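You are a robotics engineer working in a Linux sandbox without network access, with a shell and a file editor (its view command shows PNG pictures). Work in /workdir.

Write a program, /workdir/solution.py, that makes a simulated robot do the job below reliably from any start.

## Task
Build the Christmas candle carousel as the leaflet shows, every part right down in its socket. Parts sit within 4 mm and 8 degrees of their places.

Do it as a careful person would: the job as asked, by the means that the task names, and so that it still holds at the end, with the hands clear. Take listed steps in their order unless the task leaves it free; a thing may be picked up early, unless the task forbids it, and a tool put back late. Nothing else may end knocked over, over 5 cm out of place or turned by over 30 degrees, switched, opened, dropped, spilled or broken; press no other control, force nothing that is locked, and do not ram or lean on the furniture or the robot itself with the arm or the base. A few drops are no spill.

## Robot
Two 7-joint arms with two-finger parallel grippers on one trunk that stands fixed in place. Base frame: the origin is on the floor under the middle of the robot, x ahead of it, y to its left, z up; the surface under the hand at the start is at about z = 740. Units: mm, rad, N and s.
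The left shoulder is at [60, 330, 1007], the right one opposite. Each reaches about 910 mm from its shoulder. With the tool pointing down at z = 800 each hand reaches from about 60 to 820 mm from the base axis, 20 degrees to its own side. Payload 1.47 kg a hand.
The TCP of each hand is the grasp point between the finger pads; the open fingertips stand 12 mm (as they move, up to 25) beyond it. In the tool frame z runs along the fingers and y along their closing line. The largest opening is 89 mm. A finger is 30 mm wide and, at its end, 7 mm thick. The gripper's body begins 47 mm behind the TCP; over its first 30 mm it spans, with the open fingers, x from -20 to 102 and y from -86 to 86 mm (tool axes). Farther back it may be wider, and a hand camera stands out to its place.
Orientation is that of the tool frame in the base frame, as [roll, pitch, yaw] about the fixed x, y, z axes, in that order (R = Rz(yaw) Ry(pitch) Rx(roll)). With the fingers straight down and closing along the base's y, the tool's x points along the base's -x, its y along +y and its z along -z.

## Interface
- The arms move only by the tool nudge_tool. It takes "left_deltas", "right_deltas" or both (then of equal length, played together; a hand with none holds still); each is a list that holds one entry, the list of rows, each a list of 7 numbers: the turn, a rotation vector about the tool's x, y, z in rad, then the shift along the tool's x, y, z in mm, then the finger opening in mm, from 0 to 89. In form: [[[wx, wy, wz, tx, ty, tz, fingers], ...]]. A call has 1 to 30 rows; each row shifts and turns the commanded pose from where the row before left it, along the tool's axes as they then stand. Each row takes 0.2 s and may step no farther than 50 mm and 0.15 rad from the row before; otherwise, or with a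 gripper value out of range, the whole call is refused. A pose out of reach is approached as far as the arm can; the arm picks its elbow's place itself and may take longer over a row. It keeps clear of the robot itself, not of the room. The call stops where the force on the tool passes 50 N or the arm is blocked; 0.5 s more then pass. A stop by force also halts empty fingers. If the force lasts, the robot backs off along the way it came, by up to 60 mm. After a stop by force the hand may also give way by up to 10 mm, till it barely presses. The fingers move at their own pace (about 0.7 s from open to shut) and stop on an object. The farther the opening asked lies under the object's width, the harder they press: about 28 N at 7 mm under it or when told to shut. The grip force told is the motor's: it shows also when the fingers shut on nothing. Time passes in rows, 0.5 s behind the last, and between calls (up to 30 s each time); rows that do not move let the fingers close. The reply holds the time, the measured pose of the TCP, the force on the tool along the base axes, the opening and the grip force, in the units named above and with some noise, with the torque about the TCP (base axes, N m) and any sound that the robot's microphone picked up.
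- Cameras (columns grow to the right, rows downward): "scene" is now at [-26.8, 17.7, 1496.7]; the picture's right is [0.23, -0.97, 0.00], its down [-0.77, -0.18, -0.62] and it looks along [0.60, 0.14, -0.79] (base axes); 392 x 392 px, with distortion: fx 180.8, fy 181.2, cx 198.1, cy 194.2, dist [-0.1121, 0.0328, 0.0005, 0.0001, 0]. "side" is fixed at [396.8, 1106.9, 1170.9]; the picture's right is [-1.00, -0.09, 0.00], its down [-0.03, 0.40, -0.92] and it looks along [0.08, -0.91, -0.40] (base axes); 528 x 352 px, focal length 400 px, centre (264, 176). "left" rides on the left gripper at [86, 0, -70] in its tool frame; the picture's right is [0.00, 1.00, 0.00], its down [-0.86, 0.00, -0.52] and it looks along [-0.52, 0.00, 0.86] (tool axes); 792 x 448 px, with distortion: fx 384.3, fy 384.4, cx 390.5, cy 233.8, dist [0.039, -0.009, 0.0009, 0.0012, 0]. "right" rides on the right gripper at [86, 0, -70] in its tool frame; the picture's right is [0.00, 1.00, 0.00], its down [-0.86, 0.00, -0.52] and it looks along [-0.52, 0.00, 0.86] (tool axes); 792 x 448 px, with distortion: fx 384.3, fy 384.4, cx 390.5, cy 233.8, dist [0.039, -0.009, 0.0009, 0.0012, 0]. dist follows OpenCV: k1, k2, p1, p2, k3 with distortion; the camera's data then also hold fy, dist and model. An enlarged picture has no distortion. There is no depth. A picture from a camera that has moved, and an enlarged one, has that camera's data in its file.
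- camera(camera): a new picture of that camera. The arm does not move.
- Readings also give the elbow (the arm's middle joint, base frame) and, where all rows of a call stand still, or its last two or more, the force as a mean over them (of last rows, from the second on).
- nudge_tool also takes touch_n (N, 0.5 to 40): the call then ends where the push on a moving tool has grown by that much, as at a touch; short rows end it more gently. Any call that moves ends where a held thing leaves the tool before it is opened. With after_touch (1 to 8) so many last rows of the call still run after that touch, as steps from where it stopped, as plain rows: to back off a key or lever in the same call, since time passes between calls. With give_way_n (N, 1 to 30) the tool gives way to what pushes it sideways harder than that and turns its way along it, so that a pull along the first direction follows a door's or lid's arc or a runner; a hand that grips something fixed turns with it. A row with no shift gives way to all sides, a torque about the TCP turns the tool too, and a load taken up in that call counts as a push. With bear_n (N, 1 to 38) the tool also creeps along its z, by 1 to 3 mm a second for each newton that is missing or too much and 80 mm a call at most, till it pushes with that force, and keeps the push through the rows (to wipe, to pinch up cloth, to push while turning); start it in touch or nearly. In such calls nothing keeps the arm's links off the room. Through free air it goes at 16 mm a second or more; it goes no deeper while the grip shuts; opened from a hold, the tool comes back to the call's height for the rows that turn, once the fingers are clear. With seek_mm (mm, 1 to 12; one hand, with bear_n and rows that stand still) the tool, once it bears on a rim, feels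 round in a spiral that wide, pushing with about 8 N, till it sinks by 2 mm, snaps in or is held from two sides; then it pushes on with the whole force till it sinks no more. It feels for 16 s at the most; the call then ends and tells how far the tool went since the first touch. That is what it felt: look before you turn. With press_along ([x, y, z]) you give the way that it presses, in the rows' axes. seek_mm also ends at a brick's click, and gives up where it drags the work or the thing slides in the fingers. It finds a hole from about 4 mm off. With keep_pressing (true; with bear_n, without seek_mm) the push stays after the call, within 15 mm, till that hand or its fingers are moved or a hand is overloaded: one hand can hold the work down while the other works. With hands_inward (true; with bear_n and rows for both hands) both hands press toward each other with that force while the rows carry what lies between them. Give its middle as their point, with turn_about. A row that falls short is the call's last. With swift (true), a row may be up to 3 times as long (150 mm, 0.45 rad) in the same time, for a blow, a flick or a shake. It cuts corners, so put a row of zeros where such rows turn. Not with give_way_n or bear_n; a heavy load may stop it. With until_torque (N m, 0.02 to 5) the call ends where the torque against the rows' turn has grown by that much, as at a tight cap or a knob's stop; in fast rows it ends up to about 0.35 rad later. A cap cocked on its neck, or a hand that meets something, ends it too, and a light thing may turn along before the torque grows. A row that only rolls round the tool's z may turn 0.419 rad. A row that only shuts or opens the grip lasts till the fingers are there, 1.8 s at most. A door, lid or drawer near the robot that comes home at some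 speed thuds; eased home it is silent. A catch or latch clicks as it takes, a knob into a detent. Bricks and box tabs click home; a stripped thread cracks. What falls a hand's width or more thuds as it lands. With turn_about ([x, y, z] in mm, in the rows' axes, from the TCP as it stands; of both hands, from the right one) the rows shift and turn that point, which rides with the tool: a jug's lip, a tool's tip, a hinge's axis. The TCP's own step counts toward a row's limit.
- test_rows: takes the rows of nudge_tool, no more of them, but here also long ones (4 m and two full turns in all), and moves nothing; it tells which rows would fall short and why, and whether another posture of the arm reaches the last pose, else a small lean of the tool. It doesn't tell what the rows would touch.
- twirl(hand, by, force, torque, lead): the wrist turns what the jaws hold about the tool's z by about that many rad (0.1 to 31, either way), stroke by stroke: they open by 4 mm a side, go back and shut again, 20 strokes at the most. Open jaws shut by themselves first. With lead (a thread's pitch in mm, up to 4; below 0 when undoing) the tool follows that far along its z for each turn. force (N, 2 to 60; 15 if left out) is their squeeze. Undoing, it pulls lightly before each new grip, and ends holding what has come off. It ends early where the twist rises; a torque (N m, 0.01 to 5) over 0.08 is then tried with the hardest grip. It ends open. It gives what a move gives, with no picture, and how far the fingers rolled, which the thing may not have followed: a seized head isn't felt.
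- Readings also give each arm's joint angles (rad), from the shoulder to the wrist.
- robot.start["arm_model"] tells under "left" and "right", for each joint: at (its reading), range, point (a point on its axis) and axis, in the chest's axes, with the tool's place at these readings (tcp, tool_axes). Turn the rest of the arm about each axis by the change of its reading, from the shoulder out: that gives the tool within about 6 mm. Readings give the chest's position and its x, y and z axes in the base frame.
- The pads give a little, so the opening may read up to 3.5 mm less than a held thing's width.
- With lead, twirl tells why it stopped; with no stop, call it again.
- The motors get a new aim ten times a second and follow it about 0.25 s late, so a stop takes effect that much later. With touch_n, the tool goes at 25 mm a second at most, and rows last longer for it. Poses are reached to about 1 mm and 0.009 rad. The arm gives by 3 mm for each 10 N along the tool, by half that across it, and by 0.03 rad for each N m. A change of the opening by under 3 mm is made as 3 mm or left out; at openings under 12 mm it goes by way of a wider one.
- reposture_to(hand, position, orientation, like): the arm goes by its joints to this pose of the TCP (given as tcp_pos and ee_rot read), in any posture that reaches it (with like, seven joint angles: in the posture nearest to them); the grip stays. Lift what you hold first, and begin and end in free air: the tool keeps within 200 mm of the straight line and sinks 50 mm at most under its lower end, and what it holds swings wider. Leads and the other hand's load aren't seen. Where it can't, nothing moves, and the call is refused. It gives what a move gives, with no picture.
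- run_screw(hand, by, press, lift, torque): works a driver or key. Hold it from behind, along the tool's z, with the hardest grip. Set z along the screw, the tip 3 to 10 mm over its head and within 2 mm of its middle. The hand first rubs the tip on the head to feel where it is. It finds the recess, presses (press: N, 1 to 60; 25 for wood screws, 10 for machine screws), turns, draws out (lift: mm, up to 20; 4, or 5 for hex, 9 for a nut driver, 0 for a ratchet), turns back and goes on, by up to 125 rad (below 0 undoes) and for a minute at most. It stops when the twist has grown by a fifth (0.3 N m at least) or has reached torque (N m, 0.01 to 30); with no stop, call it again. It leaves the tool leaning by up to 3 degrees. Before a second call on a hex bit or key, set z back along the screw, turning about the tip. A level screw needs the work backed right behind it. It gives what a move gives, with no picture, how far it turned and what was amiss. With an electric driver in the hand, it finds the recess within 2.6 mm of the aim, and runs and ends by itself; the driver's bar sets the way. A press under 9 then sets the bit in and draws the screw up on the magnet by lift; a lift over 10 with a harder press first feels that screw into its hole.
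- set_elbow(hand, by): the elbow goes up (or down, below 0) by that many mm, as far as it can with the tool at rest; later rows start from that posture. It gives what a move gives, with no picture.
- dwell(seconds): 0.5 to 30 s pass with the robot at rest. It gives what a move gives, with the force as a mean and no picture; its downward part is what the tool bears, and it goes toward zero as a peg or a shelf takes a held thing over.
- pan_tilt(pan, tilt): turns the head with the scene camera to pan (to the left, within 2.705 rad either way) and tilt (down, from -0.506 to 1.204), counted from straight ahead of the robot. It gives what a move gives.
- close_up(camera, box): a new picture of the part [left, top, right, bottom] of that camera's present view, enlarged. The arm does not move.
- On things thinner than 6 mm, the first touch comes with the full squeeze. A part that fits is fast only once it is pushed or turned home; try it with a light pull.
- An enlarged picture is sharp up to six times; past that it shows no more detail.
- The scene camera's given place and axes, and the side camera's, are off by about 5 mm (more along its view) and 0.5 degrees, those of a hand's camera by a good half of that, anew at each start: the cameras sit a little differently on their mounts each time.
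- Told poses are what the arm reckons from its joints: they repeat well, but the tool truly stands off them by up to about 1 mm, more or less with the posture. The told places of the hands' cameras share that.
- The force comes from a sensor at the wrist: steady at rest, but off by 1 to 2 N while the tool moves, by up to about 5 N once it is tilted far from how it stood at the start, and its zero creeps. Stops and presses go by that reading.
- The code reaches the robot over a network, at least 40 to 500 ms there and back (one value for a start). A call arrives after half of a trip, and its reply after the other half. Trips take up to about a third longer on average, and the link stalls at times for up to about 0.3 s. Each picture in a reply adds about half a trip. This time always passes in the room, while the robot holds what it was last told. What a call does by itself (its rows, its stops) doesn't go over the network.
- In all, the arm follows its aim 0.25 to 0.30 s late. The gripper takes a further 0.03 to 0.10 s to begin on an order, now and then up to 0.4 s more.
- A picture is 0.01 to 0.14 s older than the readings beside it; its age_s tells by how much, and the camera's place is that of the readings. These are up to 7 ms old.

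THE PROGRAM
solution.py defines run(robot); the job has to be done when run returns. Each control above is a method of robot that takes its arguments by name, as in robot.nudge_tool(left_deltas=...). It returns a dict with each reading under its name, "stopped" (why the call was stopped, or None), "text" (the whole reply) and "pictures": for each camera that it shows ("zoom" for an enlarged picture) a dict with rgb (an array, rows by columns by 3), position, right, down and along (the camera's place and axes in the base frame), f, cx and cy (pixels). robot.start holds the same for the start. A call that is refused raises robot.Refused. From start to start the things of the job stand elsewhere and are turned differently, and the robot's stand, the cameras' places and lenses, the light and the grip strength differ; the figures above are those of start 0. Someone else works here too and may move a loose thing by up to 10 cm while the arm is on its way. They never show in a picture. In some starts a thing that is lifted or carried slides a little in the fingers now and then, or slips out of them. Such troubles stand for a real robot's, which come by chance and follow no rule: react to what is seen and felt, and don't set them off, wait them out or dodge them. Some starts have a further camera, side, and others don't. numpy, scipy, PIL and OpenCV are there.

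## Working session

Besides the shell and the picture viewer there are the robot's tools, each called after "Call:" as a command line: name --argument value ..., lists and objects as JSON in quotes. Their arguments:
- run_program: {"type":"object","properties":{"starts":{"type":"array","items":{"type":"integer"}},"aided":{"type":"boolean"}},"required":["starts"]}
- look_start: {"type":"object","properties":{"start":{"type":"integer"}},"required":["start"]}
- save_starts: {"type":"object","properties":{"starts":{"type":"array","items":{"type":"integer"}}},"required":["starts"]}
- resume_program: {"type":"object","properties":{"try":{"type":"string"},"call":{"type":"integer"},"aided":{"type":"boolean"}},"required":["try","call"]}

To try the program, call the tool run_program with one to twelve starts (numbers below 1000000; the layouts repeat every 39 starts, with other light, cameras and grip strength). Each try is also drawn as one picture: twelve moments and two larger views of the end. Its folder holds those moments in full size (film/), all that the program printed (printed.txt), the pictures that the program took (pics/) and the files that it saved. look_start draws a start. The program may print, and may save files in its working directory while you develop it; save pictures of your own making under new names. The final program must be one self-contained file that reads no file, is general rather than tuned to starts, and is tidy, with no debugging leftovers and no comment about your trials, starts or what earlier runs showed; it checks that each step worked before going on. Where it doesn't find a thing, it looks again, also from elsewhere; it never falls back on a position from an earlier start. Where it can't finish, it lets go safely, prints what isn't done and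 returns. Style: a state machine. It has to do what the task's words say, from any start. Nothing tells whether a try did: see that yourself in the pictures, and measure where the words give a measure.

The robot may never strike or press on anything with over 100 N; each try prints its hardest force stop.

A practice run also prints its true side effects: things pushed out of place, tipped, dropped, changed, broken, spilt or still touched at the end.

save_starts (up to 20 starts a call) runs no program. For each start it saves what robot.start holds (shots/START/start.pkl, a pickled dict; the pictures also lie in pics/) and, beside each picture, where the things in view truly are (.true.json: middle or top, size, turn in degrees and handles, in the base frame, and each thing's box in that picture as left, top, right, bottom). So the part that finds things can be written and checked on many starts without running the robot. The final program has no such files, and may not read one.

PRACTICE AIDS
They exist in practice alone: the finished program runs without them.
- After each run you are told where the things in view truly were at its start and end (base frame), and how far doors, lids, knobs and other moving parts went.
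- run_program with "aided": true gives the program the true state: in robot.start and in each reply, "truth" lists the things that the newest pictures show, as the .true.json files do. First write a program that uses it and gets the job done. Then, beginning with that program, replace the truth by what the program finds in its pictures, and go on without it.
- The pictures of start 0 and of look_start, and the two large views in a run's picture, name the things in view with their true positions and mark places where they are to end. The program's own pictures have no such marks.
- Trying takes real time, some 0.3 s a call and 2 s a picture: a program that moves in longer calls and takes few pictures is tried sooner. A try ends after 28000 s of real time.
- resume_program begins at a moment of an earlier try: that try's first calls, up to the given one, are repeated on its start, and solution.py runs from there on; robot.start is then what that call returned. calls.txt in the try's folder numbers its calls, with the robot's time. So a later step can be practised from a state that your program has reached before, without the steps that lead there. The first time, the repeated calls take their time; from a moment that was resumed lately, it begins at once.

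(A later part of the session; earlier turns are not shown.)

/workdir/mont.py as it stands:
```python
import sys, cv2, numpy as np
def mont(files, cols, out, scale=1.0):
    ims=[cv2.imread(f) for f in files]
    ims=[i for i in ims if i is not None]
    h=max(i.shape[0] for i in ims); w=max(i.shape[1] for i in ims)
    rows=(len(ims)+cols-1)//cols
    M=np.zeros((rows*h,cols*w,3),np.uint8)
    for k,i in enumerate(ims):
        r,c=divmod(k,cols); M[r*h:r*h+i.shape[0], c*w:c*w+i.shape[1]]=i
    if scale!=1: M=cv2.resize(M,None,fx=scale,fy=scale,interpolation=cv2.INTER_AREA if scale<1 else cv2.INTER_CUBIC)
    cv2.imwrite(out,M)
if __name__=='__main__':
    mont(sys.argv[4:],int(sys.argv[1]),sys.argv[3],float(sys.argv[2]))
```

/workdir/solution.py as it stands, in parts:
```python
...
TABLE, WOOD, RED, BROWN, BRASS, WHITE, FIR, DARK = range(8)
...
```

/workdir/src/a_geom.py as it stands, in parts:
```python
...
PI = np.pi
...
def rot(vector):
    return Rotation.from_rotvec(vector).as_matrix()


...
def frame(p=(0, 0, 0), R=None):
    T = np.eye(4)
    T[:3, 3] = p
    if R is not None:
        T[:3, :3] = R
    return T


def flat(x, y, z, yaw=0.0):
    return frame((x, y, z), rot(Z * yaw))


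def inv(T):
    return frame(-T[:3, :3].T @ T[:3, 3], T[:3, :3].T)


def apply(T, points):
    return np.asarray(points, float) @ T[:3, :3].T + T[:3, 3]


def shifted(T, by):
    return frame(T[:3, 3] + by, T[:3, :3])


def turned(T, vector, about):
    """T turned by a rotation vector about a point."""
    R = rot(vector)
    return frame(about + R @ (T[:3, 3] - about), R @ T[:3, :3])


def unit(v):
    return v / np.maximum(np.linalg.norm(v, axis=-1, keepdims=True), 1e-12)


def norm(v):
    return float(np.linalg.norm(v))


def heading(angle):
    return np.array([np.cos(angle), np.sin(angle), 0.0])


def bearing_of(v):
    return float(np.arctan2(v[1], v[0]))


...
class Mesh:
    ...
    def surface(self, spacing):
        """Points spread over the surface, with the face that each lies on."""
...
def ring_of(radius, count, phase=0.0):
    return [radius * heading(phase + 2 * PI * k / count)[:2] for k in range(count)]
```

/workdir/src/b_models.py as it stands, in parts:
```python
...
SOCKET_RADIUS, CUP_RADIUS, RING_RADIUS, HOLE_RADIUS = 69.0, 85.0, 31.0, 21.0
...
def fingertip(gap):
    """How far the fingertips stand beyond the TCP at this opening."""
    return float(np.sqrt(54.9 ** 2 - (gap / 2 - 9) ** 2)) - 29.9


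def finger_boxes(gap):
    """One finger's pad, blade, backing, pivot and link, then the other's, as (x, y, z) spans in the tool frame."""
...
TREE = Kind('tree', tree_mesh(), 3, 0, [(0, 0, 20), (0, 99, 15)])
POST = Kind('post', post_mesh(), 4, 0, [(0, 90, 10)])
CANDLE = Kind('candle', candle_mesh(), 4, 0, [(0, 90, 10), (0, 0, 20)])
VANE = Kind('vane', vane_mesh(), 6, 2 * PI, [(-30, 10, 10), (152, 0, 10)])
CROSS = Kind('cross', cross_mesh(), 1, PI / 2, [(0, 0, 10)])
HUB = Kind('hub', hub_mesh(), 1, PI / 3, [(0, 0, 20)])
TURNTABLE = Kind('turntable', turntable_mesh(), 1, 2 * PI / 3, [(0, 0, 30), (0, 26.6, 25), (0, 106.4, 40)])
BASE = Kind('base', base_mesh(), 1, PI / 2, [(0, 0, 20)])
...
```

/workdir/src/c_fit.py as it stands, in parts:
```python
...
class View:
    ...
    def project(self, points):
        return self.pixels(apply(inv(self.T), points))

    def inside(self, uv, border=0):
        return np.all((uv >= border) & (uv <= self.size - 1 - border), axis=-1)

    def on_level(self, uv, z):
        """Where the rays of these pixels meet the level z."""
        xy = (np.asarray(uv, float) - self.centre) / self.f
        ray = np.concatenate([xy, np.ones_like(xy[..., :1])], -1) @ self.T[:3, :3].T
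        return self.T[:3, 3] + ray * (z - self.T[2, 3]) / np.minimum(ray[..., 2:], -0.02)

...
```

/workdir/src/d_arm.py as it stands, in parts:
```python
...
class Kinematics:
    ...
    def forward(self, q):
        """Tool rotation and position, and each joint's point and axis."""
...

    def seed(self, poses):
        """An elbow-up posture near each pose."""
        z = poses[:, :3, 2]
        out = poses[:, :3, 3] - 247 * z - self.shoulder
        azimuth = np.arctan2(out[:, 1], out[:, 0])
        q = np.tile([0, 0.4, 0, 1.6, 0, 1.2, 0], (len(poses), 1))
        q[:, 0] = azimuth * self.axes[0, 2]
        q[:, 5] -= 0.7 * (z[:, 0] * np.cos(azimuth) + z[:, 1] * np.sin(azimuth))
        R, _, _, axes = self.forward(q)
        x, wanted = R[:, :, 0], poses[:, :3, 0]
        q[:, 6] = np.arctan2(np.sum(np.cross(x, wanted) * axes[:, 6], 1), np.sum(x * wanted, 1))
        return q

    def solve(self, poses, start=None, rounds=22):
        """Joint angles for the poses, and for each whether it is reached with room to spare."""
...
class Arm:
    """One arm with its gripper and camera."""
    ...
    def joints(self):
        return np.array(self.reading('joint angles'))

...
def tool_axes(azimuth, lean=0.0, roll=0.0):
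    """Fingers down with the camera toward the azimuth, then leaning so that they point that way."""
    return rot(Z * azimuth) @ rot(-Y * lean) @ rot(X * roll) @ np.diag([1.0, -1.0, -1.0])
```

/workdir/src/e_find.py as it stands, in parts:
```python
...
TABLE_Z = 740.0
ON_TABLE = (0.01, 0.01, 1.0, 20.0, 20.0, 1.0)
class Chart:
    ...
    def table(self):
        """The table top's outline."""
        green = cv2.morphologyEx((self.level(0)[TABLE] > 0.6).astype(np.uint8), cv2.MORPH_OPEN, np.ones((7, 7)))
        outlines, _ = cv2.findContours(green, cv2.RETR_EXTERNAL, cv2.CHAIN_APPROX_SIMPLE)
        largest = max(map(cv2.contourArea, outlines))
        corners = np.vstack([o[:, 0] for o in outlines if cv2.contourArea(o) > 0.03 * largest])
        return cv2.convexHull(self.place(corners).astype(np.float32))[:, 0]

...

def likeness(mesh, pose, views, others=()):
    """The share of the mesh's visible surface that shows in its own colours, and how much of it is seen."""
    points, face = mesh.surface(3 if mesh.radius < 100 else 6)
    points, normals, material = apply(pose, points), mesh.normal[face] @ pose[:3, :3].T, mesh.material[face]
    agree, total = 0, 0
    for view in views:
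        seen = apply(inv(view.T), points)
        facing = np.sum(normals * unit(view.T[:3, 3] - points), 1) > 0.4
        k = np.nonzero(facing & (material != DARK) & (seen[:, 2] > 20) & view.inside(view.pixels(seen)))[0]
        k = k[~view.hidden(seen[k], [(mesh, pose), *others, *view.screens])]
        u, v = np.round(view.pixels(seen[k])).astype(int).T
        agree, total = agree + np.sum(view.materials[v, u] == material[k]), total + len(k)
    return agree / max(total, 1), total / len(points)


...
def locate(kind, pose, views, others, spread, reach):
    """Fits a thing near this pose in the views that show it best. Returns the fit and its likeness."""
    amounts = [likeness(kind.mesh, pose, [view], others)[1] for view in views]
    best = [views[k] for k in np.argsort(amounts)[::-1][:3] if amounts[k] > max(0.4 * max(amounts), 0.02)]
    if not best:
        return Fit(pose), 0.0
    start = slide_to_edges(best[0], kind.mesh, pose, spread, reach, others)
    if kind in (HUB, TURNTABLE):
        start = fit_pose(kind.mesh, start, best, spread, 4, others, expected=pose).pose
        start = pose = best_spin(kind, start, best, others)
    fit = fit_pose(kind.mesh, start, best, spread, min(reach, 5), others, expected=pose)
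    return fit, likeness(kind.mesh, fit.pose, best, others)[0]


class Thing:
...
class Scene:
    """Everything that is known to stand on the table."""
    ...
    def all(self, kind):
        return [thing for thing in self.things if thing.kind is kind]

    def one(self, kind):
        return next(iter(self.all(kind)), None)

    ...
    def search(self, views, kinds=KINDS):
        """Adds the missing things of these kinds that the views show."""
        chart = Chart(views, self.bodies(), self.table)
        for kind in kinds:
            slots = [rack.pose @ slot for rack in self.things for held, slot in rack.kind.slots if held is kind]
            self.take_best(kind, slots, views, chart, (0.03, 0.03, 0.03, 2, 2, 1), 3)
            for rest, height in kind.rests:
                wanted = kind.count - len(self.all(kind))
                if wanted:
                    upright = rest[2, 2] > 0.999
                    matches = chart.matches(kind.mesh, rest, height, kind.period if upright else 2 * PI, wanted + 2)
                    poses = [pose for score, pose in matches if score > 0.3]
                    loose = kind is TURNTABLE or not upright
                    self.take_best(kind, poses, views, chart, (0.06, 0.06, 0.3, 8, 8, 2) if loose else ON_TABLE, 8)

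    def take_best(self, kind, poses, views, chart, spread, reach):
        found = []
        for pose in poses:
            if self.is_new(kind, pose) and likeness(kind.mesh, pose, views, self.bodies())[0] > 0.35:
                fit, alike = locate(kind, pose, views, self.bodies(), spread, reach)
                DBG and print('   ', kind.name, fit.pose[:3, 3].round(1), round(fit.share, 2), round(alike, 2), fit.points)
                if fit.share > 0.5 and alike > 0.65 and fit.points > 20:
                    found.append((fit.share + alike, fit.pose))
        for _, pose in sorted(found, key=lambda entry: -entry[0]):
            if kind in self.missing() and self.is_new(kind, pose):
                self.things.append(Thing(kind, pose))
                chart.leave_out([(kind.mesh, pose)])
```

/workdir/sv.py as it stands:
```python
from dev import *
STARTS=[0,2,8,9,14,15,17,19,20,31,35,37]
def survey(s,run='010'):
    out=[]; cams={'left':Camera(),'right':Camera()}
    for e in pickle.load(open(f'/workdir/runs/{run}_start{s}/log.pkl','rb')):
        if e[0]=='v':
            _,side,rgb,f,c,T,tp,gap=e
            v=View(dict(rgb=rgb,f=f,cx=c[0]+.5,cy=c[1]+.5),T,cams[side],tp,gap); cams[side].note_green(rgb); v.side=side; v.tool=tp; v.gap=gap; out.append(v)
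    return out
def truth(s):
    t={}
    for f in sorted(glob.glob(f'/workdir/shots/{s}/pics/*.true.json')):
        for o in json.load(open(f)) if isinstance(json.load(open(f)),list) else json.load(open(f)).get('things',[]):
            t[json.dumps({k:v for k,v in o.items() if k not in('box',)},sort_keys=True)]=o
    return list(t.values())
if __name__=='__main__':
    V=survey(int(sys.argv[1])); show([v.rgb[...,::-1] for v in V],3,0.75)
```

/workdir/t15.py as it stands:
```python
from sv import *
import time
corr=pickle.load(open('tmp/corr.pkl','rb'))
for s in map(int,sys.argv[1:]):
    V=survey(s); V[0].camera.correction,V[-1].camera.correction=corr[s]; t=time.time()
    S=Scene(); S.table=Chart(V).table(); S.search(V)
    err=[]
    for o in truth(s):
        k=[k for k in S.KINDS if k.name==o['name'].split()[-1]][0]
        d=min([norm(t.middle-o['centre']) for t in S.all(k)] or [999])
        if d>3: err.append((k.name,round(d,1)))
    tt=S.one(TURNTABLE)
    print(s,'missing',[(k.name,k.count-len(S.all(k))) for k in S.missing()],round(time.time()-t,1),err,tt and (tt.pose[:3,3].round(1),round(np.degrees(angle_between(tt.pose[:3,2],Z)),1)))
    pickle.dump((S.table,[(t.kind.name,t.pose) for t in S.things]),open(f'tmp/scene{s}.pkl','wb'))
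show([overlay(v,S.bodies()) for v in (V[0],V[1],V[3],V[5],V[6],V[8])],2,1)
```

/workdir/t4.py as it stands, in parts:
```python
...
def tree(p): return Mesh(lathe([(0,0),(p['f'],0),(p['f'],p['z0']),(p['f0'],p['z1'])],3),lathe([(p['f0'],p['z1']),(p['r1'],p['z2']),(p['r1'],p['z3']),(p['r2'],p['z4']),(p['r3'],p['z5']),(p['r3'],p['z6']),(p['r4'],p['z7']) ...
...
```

View /workdir/tmp/m.png

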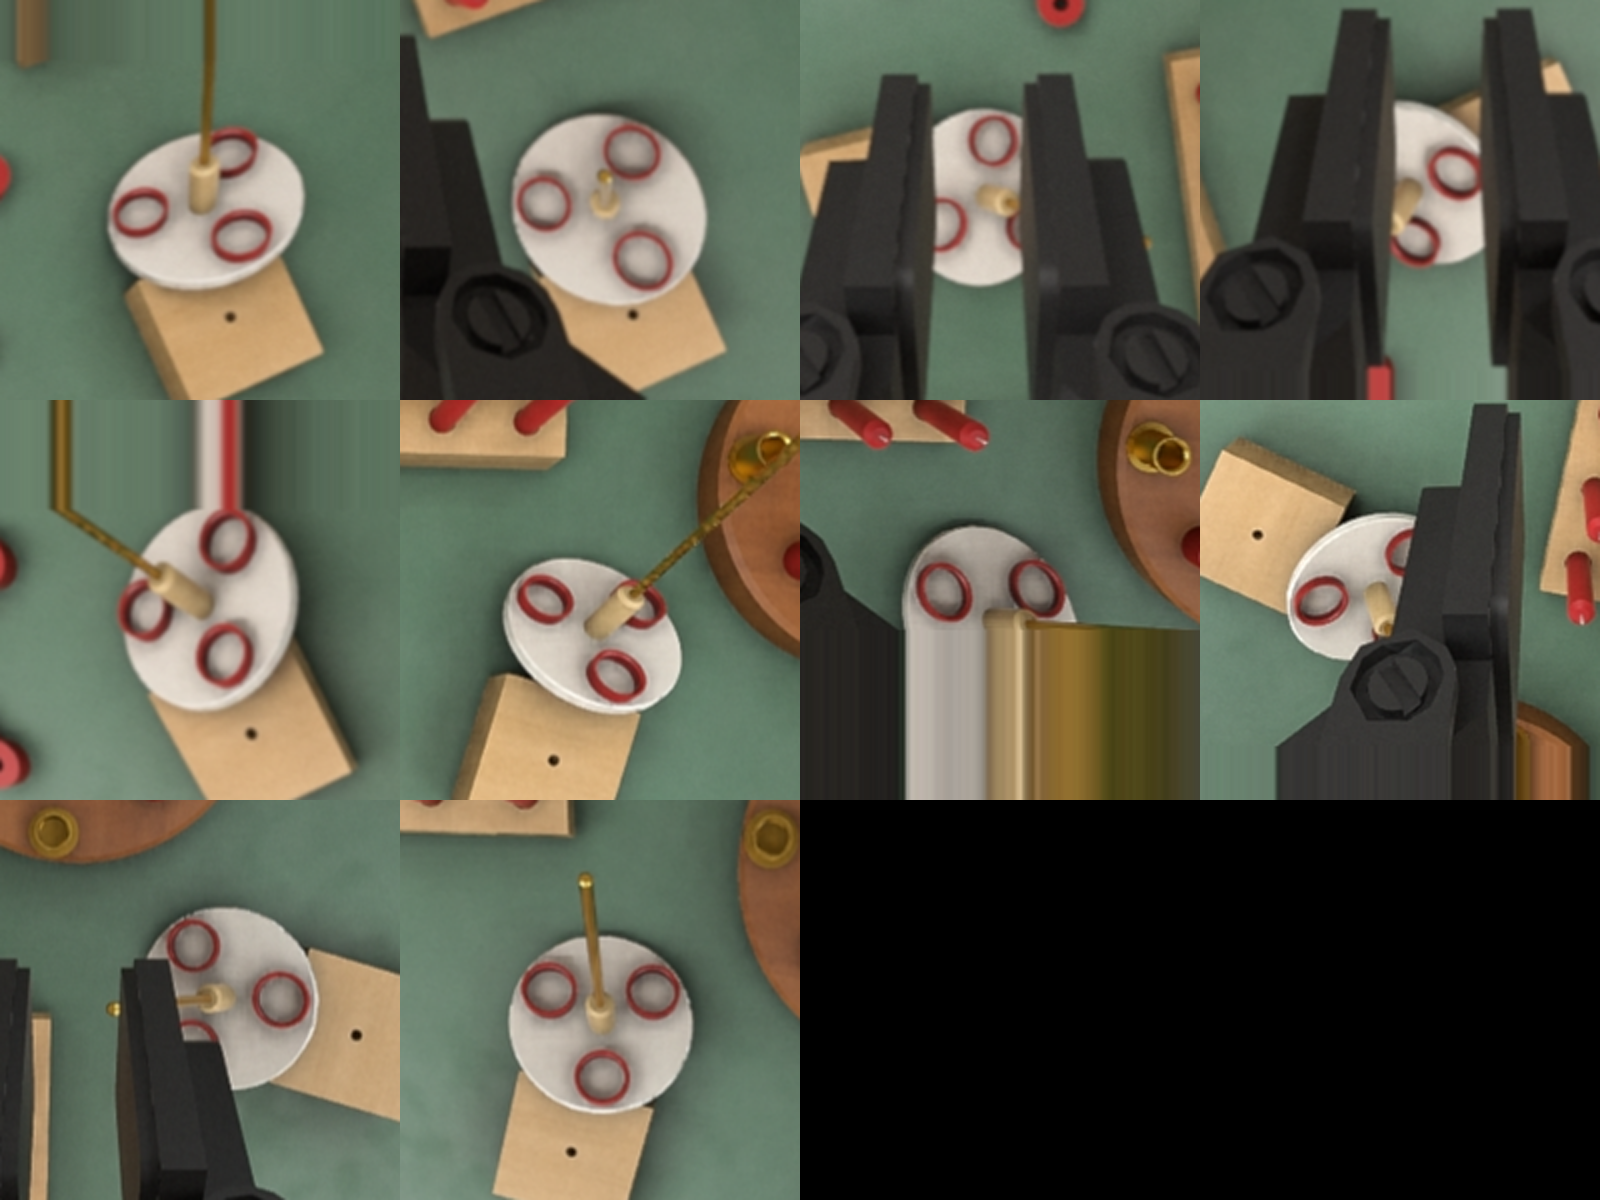

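```bash
cd /workdir && python - <<'E'
s=open('src/e_find.py').read()
s=s.replace('''

def likeness(mesh''','''
    def best_lean(self, pose):
        """A leaning turntable turned and shifted to where its disc and its shaft show in their colours."""
        points, face = TURNTABLE.mesh.surface(6)
        material = TURNTABLE.mesh.material[face]
        points, material = points[material != RED], material[material != RED]
        weight = 1 / np.bincount(material)[material]
        disc = apply(pose, (0, 0, 27))
        poses = np.array([shifted(turned(pose, Z * yaw, disc), (x, y, 0)) for yaw in np.arange(0, 2 * PI, 0.07)
                          for x in range(-6, 7, 3) for y in range(-6, 7, 3)])
        world = points @ poses[:, :3, :3].transpose(0, 2, 1) + poses[:, None, :3, 3]
        score = np.zeros(len(poses))
        for view, picture in zip(self.views, self.pictures):
            if view.inside(view.project(disc)):
                u, v = np.moveaxis(np.clip(np.round(view.project(world)).astype(int), 0, view.size - 1), -1, 0)
                score += (picture[v, u] == material) @ weight
        return poses[score.argmax()]


def likeness(mesh''',1)
s=s.replace('''                    loose = kind is TURNTABLE or not upright
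''','''                    if kind is TURNTABLE and not upright:
                        poses = [chart.best_lean(pose) for pose in poses[:2]]
                    loose = kind is TURNTABLE or not upright
''')
s=s.replace("fit.points > 20","fit.points > 15")
open('src/e_find.py','w').write(s)
E
DBG=1 python t15.py 37 19 | grep -E "turnt|missing"
```

```text
    turntable [495.7 236.7 738.9] 0.52 0.59 1768
    turntable [488.5 236.1 741.2] 0.66 0.72 1737
    turntable [489.4 221.6 739.5] 0.49 0.63 1672
37 missing [] 19.1 [('turntable', 11.2)] (array([488.5, 236.1, 741.2]), np.float64(26.7))
    turntable [595.2 303.1 738.5] 0.45 0.65 1645
    turntable [590.9 298.6 739.8] 0.41 0.54 1603
    turntable [583.5 293.  739.1] 0.8 0.94 1352
19 missing [] 14.0 [] (array([583.5, 293. , 739.1]), np.float64(27.3))
```

```bash
cd /workdir
python - <<'E'
from dev import *
st=pickle.load(open('shots/0/start.pkl','rb'))
class R: start=st
a=Arm(R,'right',dict(st)); k=a.kinematics
print(k.limits.T)
q=np.array([[0,0,0,PI/2,0,PI/2,0.]])
Rr,p,pts,ax=k.forward(q); print(np.c_[pts[0]-[60,-330,1007],ax[0]],p-[60,-330,1007])
for s in [0,2,8,9,14,15,17,19,20,31,35,37]:
    t,th=pickle.load(open(f'tmp/scene{s}.pkl','rb')); d=dict(th)
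    print(s,t.min(0),t.max(0),'base',d['base'][:2,3].round(),'leaf',d['leaflet'][:2,3].round(),round(np.degrees(bearing_of(d['leaflet'][:3,0]))))
E
ls runs/009_start0/film | head -20
```

```text
[[-3.05 -2.02 -3.05 -0.05 -3.05 -1.66 -3.05]
 [ 3.05  2.06  3.05  3.16  3.05  3.11  3.05]]
[[  0.     0.1    0.     0.     0.     1.  ]
 [  0.     0.1    0.     0.     1.     0.  ]
 [  0.03   0.08 293.04  -0.    -0.     1.  ]
 [ 52.47   0.15 293.02   0.     1.    -0.  ]
 [394.98   0.16 370.47   1.    -0.     0.  ]
 [394.98   0.16 370.47  -0.     1.    -0.  ]
 [471.     0.05 273.54   0.    -0.    -1.  ]] [[470.99  -0.04 123.74]]
0 [ 312.5 -497.5] [1030.   797.5] base [561. 158.] leaf [768.  54.] -15
2 [ 312.5 -645. ] [1025.   647.5] base [509.  16.] leaf [775. -88.] 11
8 [ 462.5 -547.5] [1120.  750.] base [700.  69.] leaf [921.  17.] -1
9 [ 262.5 -447.5] [977.5 847.5] base [479. 197.] leaf [650. 218.] 0
14 [ 210. -595.] [925. 700.] base [429.  55.] leaf [629. 118.] 4
15 [ 410.  -547.5] [1097.5  747.5] base [663.  93.] leaf [840. 196.] 1
17 [ 410. -545.] [1115.   747.5] base [663. 105.] leaf [869. 106.] 1
19 [ 410.  -597.5] [1112.5  697.5] base [651.  41.] leaf [1067.   15.] 179
20 [ 460.  -447.5] [1105.  845.] base [732. 193.] leaf [896. 157.] 3
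31 [ 210. -695.] [927.5 597.5] base [468. -47.] leaf [653.  37.] 0
35 [ 410.  -547.5] [1097.5  750. ] base [645. 118.] leaf [884. 133.] 8
37 [ 360.  -547.5] [1072.5  747.5] base [573.  63.] leaf [988.  68.] 163
00_0s.png
01_13s.png
02_31s.png
03_43s.png
04_61s.png
05_73s.png
06_93s.png
07_107s.png
08_128s.png
09_147s.png
10_177s.png
11_196s.png
```

View /workdir/start0/pics/000_side.png

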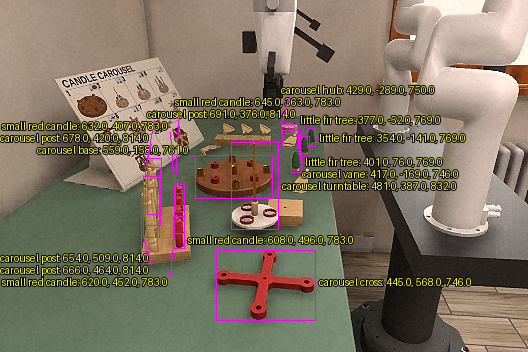

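```bash
cd /workdir && python - <<'E'
from sv import *
V=survey(20); print(V[7].on_level([(170,137),(540,68),(152,140)],0))
V=survey(0)
print(V[9].on_level([(22,392),(675,395),(55,378),(645,378)],740))
E
```

```text
[[1189.28 -575.14    0.  ]
 [  89.4  -581.15    0.  ]
 [1244.07 -575.84    0.  ]]
[[ 162.76  462.55  740.  ]
 [ 159.69 -462.98  740.  ]
 [ 187.26  408.7   740.  ]
 [ 189.26 -413.73  740.  ]]
```

```bash
cd /workdir && python - <<'E'
s=open('src/e_find.py').read()
s=s.replace('''                    loose = kind is TURNTABLE''','''                    if kind is LEAFLET:
                        poses = [pose if pose[0, 0] > 0 else pose @ flat(193, 0, 0, PI) for pose in poses]
                    loose = kind is TURNTABLE''')
s=s.replace("if loose else ON_TABLE, 8)","if loose else ON_TABLE,\n                                   25 if kind is LEAFLET else 8)")
s=s.replace("min(reach, 5), others","0.6 * reach + 1, others")
open('src/e_find.py','w').write(s)
E
cat > src/f_plan.py <<'E'


# ---------------------------------------------------------------- keeping clear

# The gripper's palm, body, plug, camera bracket and camera, on the side of positive y.
HAND_BOXES = [((-20, 20), (0, 52), (-75, -47)), ((-38, 38), (0, 54), (-150, -75)), ((-56, -30), (0, 18), (-123, -81)),
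              ((38, 90), (0, 9), (-125, -88)), ((74, 114), (0, 24), (-102, -64))]
FAR = 30.0


def hand_boxes(gap):
    return np.array(finger_boxes(gap)[:5] + HAND_BOXES, np.float32)


def hand_corners(gap):
    corners = np.array([corner for box in hand_boxes(gap) for corner in itertools.product(*box)])
    return np.vstack([corners, corners * [1, -1, 1]])


def carried(poses, points):
    """The points as they lie at each of the poses."""
    return points @ poses[:, :3, :3].transpose(0, 2, 1) + poses[:, None, :3, 3]


def hand_distance(poses, gap, cloud):
    """How near the hand comes to a cloud of points at each pose, up to FAR."""
    boxes, corners = hand_boxes(gap), carried(poses, hand_corners(gap))
    low, high = boxes[..., 0], boxes[..., 1]
    out = np.full(len(poses), FAR)
    for k, pose in enumerate(poses):
        near = cloud[np.all((cloud > corners[k].min(0) - FAR) & (cloud < corners[k].max(0) + FAR), axis=1)]
        local = ((near - pose[:3, 3]) @ pose[:3, :3]).astype(np.float32)
        local[:, 1] = np.abs(local[:, 1])
        local = local[np.all((local > low.min(0) - FAR) & (local < high.max(0) + FAR), axis=1), None]
        if len(local):
            outside = np.maximum(np.maximum(low - local, local - high), 0)
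            out[k] = min(FAR, np.sqrt(np.einsum('pbd,pbd->pb', outside, outside).min()))
    return out


def arm_spheres(kinematics, q):
    """Centres and radii of spheres that enclose the arm and its hand; the first two are at the shoulder."""
    R, p, points, axes = kinematics.forward(q)
    shoulder, elbow, wrist = points[:, 1], points[:, 3], points[:, 5]
    forearm = axes[:, 4] * np.sign(np.sum(axes[:, 4] * (wrist - elbow), 1))[:, None]
    spheres = [(shoulder, 100), (shoulder - 150 * Z, 80), ((shoulder + elbow) / 2, 95), (elbow, 100)]
    spheres += [(wrist - d * forearm, 58) for d in (0, 60, 120, 180, 240)]
    spheres += [(wrist + d * axes[:, 5], 50) for d in (-45, 45)]
    spheres += [(p - d * R[:, :, 2], 46) for d in (175, 225, 265)]
    spheres += [(p + R @ at, radius) for at, radius in (((0, 0, -90), 90), ((90, 0, -85), 40), ((0, 0, -10), 60))]
    return np.stack([centre for centre, _ in spheres], 1), np.array([radius for _, radius in spheres])


class Obstacles:
    """What one arm has to keep clear of: the things on the table, the table, walls behind it and the other arm."""

    def __init__(self, scene, arm, *without):
        self.arm = arm
        self.cloud = np.vstack([thing.points(12 if thing.kind is LEAFLET else 4) for thing in scene.things
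                                if thing not in without] + [[(0, 0, 0)]])
        self.cloud = self.cloud[self.cloud[:, 2] != TABLE_Z]
        self.tree = cKDTree(self.cloud)
        self.walls = (scene.table[:, 1].min() - 100, scene.table[:, 1].max() + 100)
        centres, self.other_radii = arm_spheres(arm.other.kinematics, arm.other.joints[None])
        self.other = centres[0]

    def room(self, q):
        """The room round the arm's links in each posture."""
        centres, radii = arm_spheres(self.arm.kinematics, q)
        apart = np.linalg.norm(centres[:, :, None] - self.other, axis=3) - radii[:, None] - self.other_radii
        own = np.linalg.norm(centres[:, 9:, None] - centres[:, None, :2], axis=3) - radii[9:, None] - radii[:2]
        walls = np.minimum(centres[..., 1] - self.walls[0], self.walls[1] - centres[..., 1]) - radii
        links = centres[:, 2:-3]
        things = np.minimum(self.tree.query(links, distance_upper_bound=100 + FAR)[0], links[..., 2] - TABLE_Z)
        return np.minimum.reduce([apart.min((1, 2)) - 20, own.min((1, 2)), walls.min(1), (things - radii[2:-3]).min(1)])

    def hand(self, poses, gap):
        return hand_distance(poses, gap, self.cloud)

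    def load(self, poses, points):
        """The room round points that ride with the tool."""
        world = carried(poses, points)
        return np.minimum(self.tree.query(world, distance_upper_bound=FAR)[0], world[..., 2] - TABLE_Z).min(1)


def height_over_table(poses, gap):
    return carried(poses, hand_corners(gap))[..., 2].min(1) - TABLE_Z


# ---------------------------------------------------------------- ways through the air

def plan_way(obstacles, start, goal, gap, load=None):
    """Tool poses that lead from one posture to another, as low and short as is safe, or None."""
    kinematics = obstacles.arm.kinematics

    def room(q):
        poses = kinematics.poses(q)
        amounts = [obstacles.room(q), obstacles.hand(poses, gap), height_over_table(poses, gap)]
        if load is not None:
            amounts.append(obstacles.load(poses, load))
        return np.minimum.reduce(amounts)

    ends, end_room = kinematics.poses(np.array([start, goal])), room(np.array([start, goal]))
    probes = np.array([(0, 0, 25), (110, 0, -70)] + ([] if load is None else [load[load[:, 2].argmax()]]))

    def is_free(a, b):
        trace = carried(kinematics.poses(np.linspace(a, b, 9)), probes)
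        length = np.linalg.norm(np.diff(trace, axis=0), axis=2).sum(0).max()
        q = np.linspace(a, b, int(length / 12) + 3)
        for part in (q[2::5], q):
            away = np.linalg.norm(carried(kinematics.poses(part), probes)[:, None] - carried(ends, probes), axis=3).max(2)
            needed = np.minimum(np.min(0.75 * end_room - 0.5 + 0.12 * away, axis=1), 22)
            if np.any(room(part) < needed):
                return False
        return True

    def exits(q, pose):
        inward = unit((kinematics.shoulder - pose[:3, 3]) * [1, 1, 0])
        shifts = [up * Z + side for up in (0, 45, 90, 140, 200, 270, 340)
                  for side in (0 * Z, -70 * pose[:3, 2], 60 * inward, 150 * inward) if pose[2, 3] + up < 1200 or up == 0]
        found, reached = kinematics.solve([shifted(pose, shift) for shift in shifts], np.tile(q, (len(shifts), 1)))
        found[0], reached[0] = q, True
        return [(found[k], norm(shifts[k])) for k in np.nonzero(reached)[0] if k == 0 or is_free(q, found[k])]

    if is_free(start, goal):
        corners = [start, goal]
    else:
        pairs = sorted(itertools.product(exits(start, ends[0]), exits(goal, ends[1])),
                       key=lambda pair: np.hypot(pair[0][1], pair[1][1]))
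        corners = next(([start, a, b, goal] for (a, _), (b, _) in pairs if is_free(a, b)), None)
        if corners is None:
            return None
    legs = [np.linspace(a, b, int(np.abs(b - a).max() / 0.11) + 2)[1:]
            for a, b in zip(corners, corners[1:]) if np.any(a != b)]
    return list(kinematics.poses(np.vstack(legs))) if legs else []


# ---------------------------------------------------------------- grips

class Grip:
    """Where the tool stands in a part's axes, how wide the part is there, and how poor a hold that is."""

    def __init__(self, pose, width, opening, cost):
        self.pose, self.width, self.opening, self.cost = pose, width, opening, cost


# For each kind: the points to pinch, the camera's azimuths there, the widest that the pads may meet,
# and how much wider the fingers open.
PINCHES = {
    BASE: ([(0, 0, 34)], [0], 16.5, 14),
    TURNTABLE: ([(0, 0, z) for z in (167, 130, 90)], [0], 5, 16),
    TREE: ([(0, 0, z) for z in (15, 22, 28)], [0], 27.5, 10),
    POST: ([(0, 0, z) for z in (113, 67)], [0], 16.5, 12),
    CROSS: ([(*(33 * heading(PI / 4))[:2], 6)], [PI / 4, -3 * PI / 4], 16.5, 12),
    CANDLE: ([(0, 0, z) for z in (56, 45)], [0], 14.5, 11),
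    HUB: ([(0, 0, 10)], [0], 56.5, 14),
    VANE: ([(x, 0, 6) for x in (11, 6)], [0, PI], 8.2, 8)}


@functools.lru_cache(maxsize=None)
def grips_of(kind):
    """The sound grips on a kind of part, best first."""
    pinches, azimuths, widest, extra = PINCHES[kind]
    points = kind.mesh.surface(2 if kind is BASE else 1)[0]
    coarse = kind.mesh.surface(3)[0]
    found = []
    for pinch, azimuth, lean, depth in itertools.product(pinches, azimuths, range(-75, 91, 15), (17, 12, 8, 4, 0, -3)):
        R = tool_axes(azimuth, np.radians(lean))
        tip = fingertip(widest) - 1.6
        pose = frame(pinch - R[:, 2] * (tip - depth), R)
        x, y, z = apply(inv(pose), points).T
        inset = np.minimum.reduce([14.3 - np.abs(x), tip - z, z - tip + 35])
        between = (inset > 0) & (np.abs(y) < widest / 2 + extra / 2)
        if not between.any():
            continue
        width = 2 * np.abs(y[between]).max()
        touch = between & (np.abs(y) > width / 2 - 0.3)
        extent = np.hypot(np.ptp(x[touch]), np.ptp(z[touch]))
        if (width > widest or inset[touch].max() < 2.5 or width < 0.8 * widest
                or hand_distance(pose[None], width + extra, coarse)[0] < 3.5):
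            continue
        cost = 4 / inset[touch].max() + 8 / (extent + 3) + (lean / 40) ** 2 * (1 if lean > 0 else 1.3)
        found.append(Grip(pose, width, width + extra, cost + 0.3 * pinches.index(pinch)))
    return sorted(found, key=lambda grip: grip.cost)


def equivalents(kind, pose):
    """The poses that a hand cannot tell from this one."""
    if kind is VANE:
        return [pose]
    if kind is CROSS:
        return [pose @ flat(0, 0, 0, k * PI / 2) for k in range(4)]
    if pose[2, 2] < 0.99:
        pose = pose @ flat(0, 0, 0, bearing_of(pose[2, :3]))
    flips = [np.eye(4), frame((0, 0, 134), rot(Y * PI))] if kind is POST else [np.eye(4)]
    return [pose @ flip @ flat(0, 0, 0, k * PI / 12) for flip in flips for k in range(24)]


class Stance:
    """A tool pose at a part, with the posture for it and the one straight above it."""

    def __init__(self, part, tool, joints, above, rise, cost):
        self.part, self.tool, self.joints, self.above, self.rise, self.cost = part, tool, joints, above, rise, cost


def best_stance(obstacles, parts, grip, rise, penalties=None):
    """The best way to have this grip on a part in one of these poses, coming from rise mm above."""
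    kinematics = obstacles.arm.kinematics
    tools = np.array(parts) @ grip.pose
    low = height_over_table(tools, grip.width)
    wrist = np.linalg.norm(tools[:, :3, 3] - 247 * tools[:, :3, 2] - kinematics.shoulder, axis=1)
    k = np.nonzero((low > 1.2) & (wrist < 735) & (tools[:, 2, 2] < -0.15))[0]
    if len(k) == 0:
        return None
    raised = tools[k] + frame(rise * Z) - np.eye(4)
    q, reached = kinematics.solve(tools[k])
    above, reached_above = kinematics.solve(raised, q, rounds=10)
    strain = np.maximum(kinematics.strain(q), kinematics.strain(above))
    cost = strain + 1.5 / low[k] + (0 if penalties is None else np.asarray(penalties)[k])
    best = None
    for j in sorted(np.nonzero(reached & reached_above)[0], key=lambda j: cost[j]):
        if best and cost[j] > best.cost:
            break
        line = np.linspace(tools[k[j]], raised[j], int(rise / 12) + 2)
        room = min(obstacles.hand(line, grip.opening).min(), obstacles.room(np.array([q[j], above[j]])).min())
        total = cost[j] + 12 / max(room, 0.1) - 12 / FAR
        if room > 2.5 and (best is None or total < best.cost):
            best = Stance(parts[k[j]], tools[k[j]], q[j], above[j], rise, total)
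    return best


class Transfer:
    def __init__(self, arm, grip, pick, place):
        self.arm, self.grip, self.pick, self.place = arm, grip, pick, place
        self.cost = grip.cost + pick.cost + place.cost


def plan_transfer(scene, arms, thing, goals, rise, grips=None, penalties=None):
    """The best way for one hand to take a thing and put it in one of the goal poses, or None."""
    best = None
    sources = equivalents(thing.kind, thing.pose)
    obstacles = {arm: Obstacles(scene, arm, thing) for arm in arms}
    for grip in grips or grips_of(thing.kind):
        for arm in arms:
            if best and grip.cost + 0.5 > best.cost:
                return best
            pick = best_stance(obstacles[arm], sources, grip, 45)
            if pick and (best is None or grip.cost + pick.cost < best.cost):
                place = best_stance(obstacles[arm], goals, grip, rise, penalties)
                if place and (best is None or grip.cost + pick.cost + place.cost < best.cost):
                    best = Transfer(arm, grip, pick, place)
    return best
E
python - <<'E'
s=open('/workdir/src/d_arm.py').read()
s=s.replace('''    def seed(self''','''    def poses(self, q):
        R, p, _, _ = self.forward(q)
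        out = np.tile(np.eye(4), (len(q), 1, 1))
        out[:, :3, :3], out[:, :3, 3] = R, p
        return out

    def strain(self, q):
        """How awkward each posture is: near a joint's limit, stretched, or with the wrist straight."""
        spare = np.minimum(q - self.limits[:, 0], self.limits[:, 1] - q)
        return (np.sum(np.maximum(0, 1 - spare / 0.5) ** 2, 1) + 3 * np.maximum(0, q[:, 3] - 2.3) ** 2
                + 6 * np.maximum(0, 0.6 - np.abs(q[:, 5])) + 0.03 * q[:, 6] ** 2 + 0.1 * q[:, 4] ** 2)

    def seed(self''')
open('/workdir/src/d_arm.py','w').write(s)
E
cat > t16.py <<'E'
from dev import *
import time
for k in PINCHES:
    t=time.time(); G=grips_of(k); print(k.name,len(G),round(time.time()-t,1),[(round(np.degrees(np.arctan2(-g.pose[2,0],-g.pose[2,2])*-1)),apply(g.pose,(0,0,fingertip(g.width)))[[0,2]].round().tolist(),round(g.width,1),round(g.cost,1)) for g in G[:5]])
st=pickle.load(open('shots/0/start.pkl','rb'))
class R: start=st
a=Arm(R,'right',dict(st)); k=a.kinematics
for x in (250,300,400,500,600,700,740,770,780):
    q,ok=k.solve([frame((x,-330,770),tool_axes(0))]); print(x,q[0],ok,k.strain(q))
E
python t16.py | sed 's/np.float64//g'
```

```text
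base 16 0.6 [(0, [0.0, 24.0], (16.0), (0.7)), (0, [0.0, 28.0], (16.0), (0.8)), (15, [1.0, 29.0], (16.0), (1.0)), (-15, [-1.0, 29.0], (16.0), (1.0)), (0, [0.0, 32.0], (16.0), (1.2))]
turntable 182 0.6 [(0, [0.0, 148.0], (4.7), (0.5)), (0, [0.0, 153.0], (4.7), (0.5)), (0, [0.0, 157.0], (4.7), (0.6)), (0, [0.0, 161.0], (4.7), (0.6)), (15, [5.0, 149.0], (4.7), (0.6))]
tree 148 0.1 [(0, [0.0, -4.0], (27.0), (1.2)), (0, [0.0, 1.0], (27.0), (1.2)), (0, [0.0, 5.0], (27.0), (1.3)), (-15, [-5.0, -3.0], (27.0), (1.3)), (15, [5.0, -3.0], (27.0), (1.3))]
post 118 0.1 [(0, [0.0, 99.0], (16.1), (0.7)), (0, [0.0, 94.0], (16.1), (0.7)), (15, [5.0, 95.0], (16.1), (0.8)), (15, [4.0, 100.0], (16.1), (0.8)), (15, [2.0, 104.0], (16.1), (0.8))]
cross 70 0.5 [(0, [23.0, -13.0], (16.0), (0.5)), (0, [23.0, -13.0], (16.0), (0.5)), (0, [23.0, -8.0], (16.0), (0.5)), (0, [23.0, -8.0], (16.0), (0.5)), (0, [23.0, -4.0], (16.0), (0.5))]
candle 136 0.1 [(0, [0.0, 37.0], (13.9), (0.5)), (0, [0.0, 42.0], (13.9), (0.6)), (0, [0.0, 46.0], (13.9), (0.6)), (15, [5.0, 38.0], (13.9), (0.7)), (-15, [-5.0, 38.0], (13.9), (0.7))]
hub 71 0.2 [(0, [0.0, -9.0], (56.1), (0.6)), (0, [0.0, -4.0], (56.1), (0.6)), (0, [0.0, 0.0], (56.1), (0.6)), (0, [0.0, 4.0], (56.1), (0.7)), (15, [5.0, -8.0], (56.1), (0.7))]
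vane 141 0.2 [(0, [11.0, -8.0], (7.9), (0.5)), (0, [11.0, -8.0], (7.9), (0.5)), (0, [11.0, -13.0], (7.9), (0.5)), (0, [11.0, -13.0], (7.9), (0.5)), (0, [11.0, -4.0], (7.9), (0.5))]
250 [ 0.   -0.7   0.    3.06  0.    0.6  -0.  ] [False] [2.39]
300 [ 0.   -0.32 -0.    3.06  0.    0.4  -0.  ] [ True] [3.54]
400 [ 0.    0.01  0.    2.72  0.    0.41 -0.  ] [ True] [1.66]
500 [ 0.    0.26  0.    2.36  0.    0.52 -0.  ] [ True] [0.51]
600 [ 0.    0.51  0.    1.95  0.    0.67 -0.  ] [ True] [0.]
700 [ 0.    0.81  0.    1.44  0.    0.89 -0.  ] [ True] [0.]
740 [0.   0.97 0.   1.15 0.   1.02 0.  ] [ True] [0.]
770 [0.   1.15 0.   0.83 0.   1.17 0.  ] [ True] [0.]
780 [0.   1.25 0.   0.64 0.   1.25 0.  ] [ True] [0.]
```

```bash
cd /workdir && python - <<'E'
s=open('src/d_arm.py').read()
s=s.replace('''+ 3 * np.maximum(0, q[:, 3] - 2.3) ** 2
                + 6 * np.maximum(0, 0.6 - np.abs(q[:, 5]))''','''+ 4 * np.maximum(0, 1.2 - q[:, 3]) ** 2
                + 6 * np.maximum(0, 0.35 - np.abs(q[:, 5]))''')
open('src/d_arm.py','w').write(s)
s=open('src/f_plan.py').read()
s=s.replace('''if thing not in without] + [[(0, 0, 0)]])
        self.cloud = self.cloud[self.cloud[:, 2] != TABLE_Z]
''','''if thing not in without])
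''').replace("(17, 12, 8, 4, 0, -3)","(17, 12, 8, 5, 3, 1.5, 0, -3)")
open('src/f_plan.py','w').write(s)
s=open('src/b_models.py').read()
s+='''

class Seats:
    """Where a kind of part goes: the kind that holds it, the poses in that one's axes, and how deep it goes in."""

    def __init__(self, holder, poses, depth):
        self.holder, self.poses, self.depth = holder, poses, depth


SEATS = {
    TURNTABLE: Seats(BASE, [frame((0, 0, 18))], 24),
    TREE: Seats(TURNTABLE, [frame((*at, 30)) for at in ring_of(RING_RADIUS, 3)], 6.4),
    POST: Seats(BASE, [frame((*at, 21.7)) for at in ring_of(SOCKET_RADIUS, 4, PI / 4)], 12),
    CROSS: Seats(BASE, [frame((0, 0, 143.7))], 59.3),
    CANDLE: Seats(BASE, [frame((*at, 21)) for at in ring_of(CUP_RADIUS, 4)], 15),
    HUB: Seats(TURNTABLE, [frame((0, 0, 173))], 12),
    VANE: Seats(HUB, [flat(0, 0, 0, k * PI / 3) @ frame((HOLE_RADIUS, 0, 20.1)) for k in range(6)], 13.5)}
'''
open('src/b_models.py','w').write(s)
E
cat > off.py <<'E'
from sv import *
import time
def load(s):
    st=pickle.load(open(f'shots/{s}/start.pkl','rb'))
    class R: start=st
    rd=dict(st); A=[Arm(R,h,rd) for h in('left','right')]; A[0].other,A[1].other=A[1],A[0]
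    for a,y in zip(A,(420,-420)): rd[a.side+'_joint angles']=a.kinematics.solve([frame((330,y,1130),tool_axes(0))])[0][0]
    S=Scene(); S.table,th=pickle.load(open(f'tmp/scene{s}.pkl','rb')); kd={k.name:k for k in S.KINDS}
    S.things=[Thing(kd[n],T) for n,T in th]
    return S,A
def desc(p):
    if not p: return '--'
    return f"{p.arm.side[0]}{np.degrees(np.arctan2(p.grip.pose[2,0],-p.grip.pose[2,2])):.0f}:{p.cost:.1f}"
def sim(S,A):
    out=[]
    for kind,se in SEATS.items():
        r=[]; t0=time.time(); H=S.one(se.holder)
        for k,th in enumerate(S.all(kind)):
            goal=H.pose@se.poses[k]; goals=equivalents(kind,goal)
            p=plan_transfer(S,A,th,goals,se.depth+25); d=desc(p)
            if not p:
                src=equivalents(kind,th.pose)
                pk=[a.side[0] for a in A if any(best_stance(o,src,g,45) for o in [Obstacles(S,a,th)] for g in grips_of(kind))]
                pl=[a.side[0] for a in A if any(best_stance(o,goals,g,se.depth+25) for o in [Obstacles(S,a,th)] for g in grips_of(kind))]
                d=f"[{''.join(pk)}>{''.join(pl)}]"
            r.append(d); th.pose=p.place.part if p else goal
        out.append(f"{kind.name[:4]} "+' '.join(r)+f' ({time.time()-t0:.0f}s)')
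    return ' | '.join(out)
if __name__=='__main__':
  for s in map(int,sys.argv[1:]):
    S,A=load(s); b=S.one(BASE).pose[:3,3]
    print(s,[round(norm((b-a.kinematics.shoulder)[:2])) for a in A],sim(S,A),flush=True)
E
export OMP_NUM_THREADS=1 OPENBLAS_NUM_THREADS=1; (python t15.py 0 2 8 9 14 15 > tmp/a.txt &  python t15.py 17 19 20 31 35 37 > tmp/b.txt; wait); cat tmp/a.txt tmp/b.txt | cut -c1-70; (timeout 400 python off.py 0 2 14 > tmp/a.txt &  timeout 400 python off.py 31 9 20 > tmp/b.txt; wait); cat tmp/a.txt tmp/b.txt
```

```text
0 missing [] 16.1 [] (array([481.2, 387.2, 738.9]), np.float64(0.1))
2 missing [] 10.4 [] (array([715.4, 442.5, 739.9]), np.float64(0.1))
8 missing [] 10.5 [('base', 3.4), ('hub', 3.1)] (array([508.9, 193.1, 
9 missing [] 10.6 [] (array([743.2, 519.2, 739.7]), np.float64(0.2))
14 missing [('stand', 1)] 11.4 [] (array([363.6, 278.4, 739.8]), np.fl
15 missing [] 11.1 [] (array([537.6, 290.6, 739.8]), np.float64(0.2))
17 missing [('stand', 1)] 16.1 [] (array([526.1, 291.7, 745.2]), np.fl
19 missing [] 13.3 [] (array([583.5, 293. , 739.1]), np.float64(27.3))
20 missing [('stand', 1)] 10.1 [] (array([537.1, 420.6, 743.8]), np.fl
31 missing [] 10.4 [] (array([286.4, 146.4, 739.5]), np.float64(0.1))
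35 missing [] 10.4 [('hub', 4.1)] (array([769.7, 533.5, 739.4]), np.fl
37 missing [] 14.0 [('turntable', 11.2)] (array([488.5, 236.1, 741.2])
0 [530, 700] turn l0:0.5 (1s) | tree l-30:3.5 l-30:3.0 l-30:3.0 (36s) | post l0:0.9 l0:0.9 l0:0.9 l0:0.7 (1s) | cros l0:1.6 (1s) | cand l-15:1.3 l-15:1.3 l-15:1.4 l-15:1.2 (13s) | hub l15:1.4 (1s) | vane [r>l] l0:6.1 [lr>l] l0:5.7 [>lr] l0:6.2 (29s)
2 [548, 567] turn l0:0.7 (0s) | tree r-30:3.0 r-30:3.0 l-30:3.0 (43s) | post l0:0.9 l0:1.0 l0:0.9 l0:0.7 (0s) | cros l0:1.5 (0s) | cand l-15:1.3 l-15:1.4 l-15:1.3 l-15:1.2 (12s) | hub r0:1.2 (0s) | vane r0:4.0 [>lr] [r>lr] r0:5.9 r0:4.5 r0:4.6 (17s)
14 [460, 533] turn l0:0.5 (0s) | tree r-30:2.9 r-30:3.0 r-30:3.1 (37s) | post l0:0.9 l0:1.0 l0:0.9 l0:0.7 (0s) | cros l0:1.6 (0s) | cand l-15:1.3 l-15:1.4 l-15:1.3 l-15:1.2 (12s) | hub l0:1.0 (0s) | vane r-15:4.0 r0:6.2 [r>lr] r0:6.3 r0:4.6 r0:4.5 (18s)
31 [555, 496] turn l0:0.5 (1s) | tree r-30:2.9 r-30:2.9 l-30:3.2 (30s) | post l0:1.0 l0:0.9 l0:0.7 l0:0.7 (1s) | cros l0:1.9 (1s) | cand l-15:1.3 l-15:1.2 l-15:1.3 r30:1.7 (28s) | hub r0:1.2 (0s) | vane r-15:3.9 r0:6.1 r0:6.2 r0:6.3 r0:6.3 r0:4.6 (20s)
9 [440, 673] turn l15:0.7 (0s) | tree l-30:3.0 l-30:3.0 l-30:3.2 (35s) | post l0:0.9 l0:1.0 l0:0.8 l0:0.7 (0s) | cros l0:1.6 (0s) | cand l-15:1.2 l-15:1.3 l-15:1.2 l-15:1.2 (11s) | hub l0:1.1 (0s) | vane l-15:3.9 [lr>l] l0:8.7 r0:5.5 r0:4.8 [r>lr] (20s)
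20 [686, 852] turn l15:0.7 (0s) | tree l-45:9.9 l-30:3.0 l-30:3.0 (21s) | post l15:1.9 l15:1.3 l15:1.0 l15:1.5 (4s) | cros l0:1.9 (0s) | cand [l>] l-15:1.4 l-15:1.6 l45:3.2 (63s) | hub l15:2.2 (1s) | vane l15:4.3 [r>] [r>l] l0:5.1 [r>l] [>] (16s)
```

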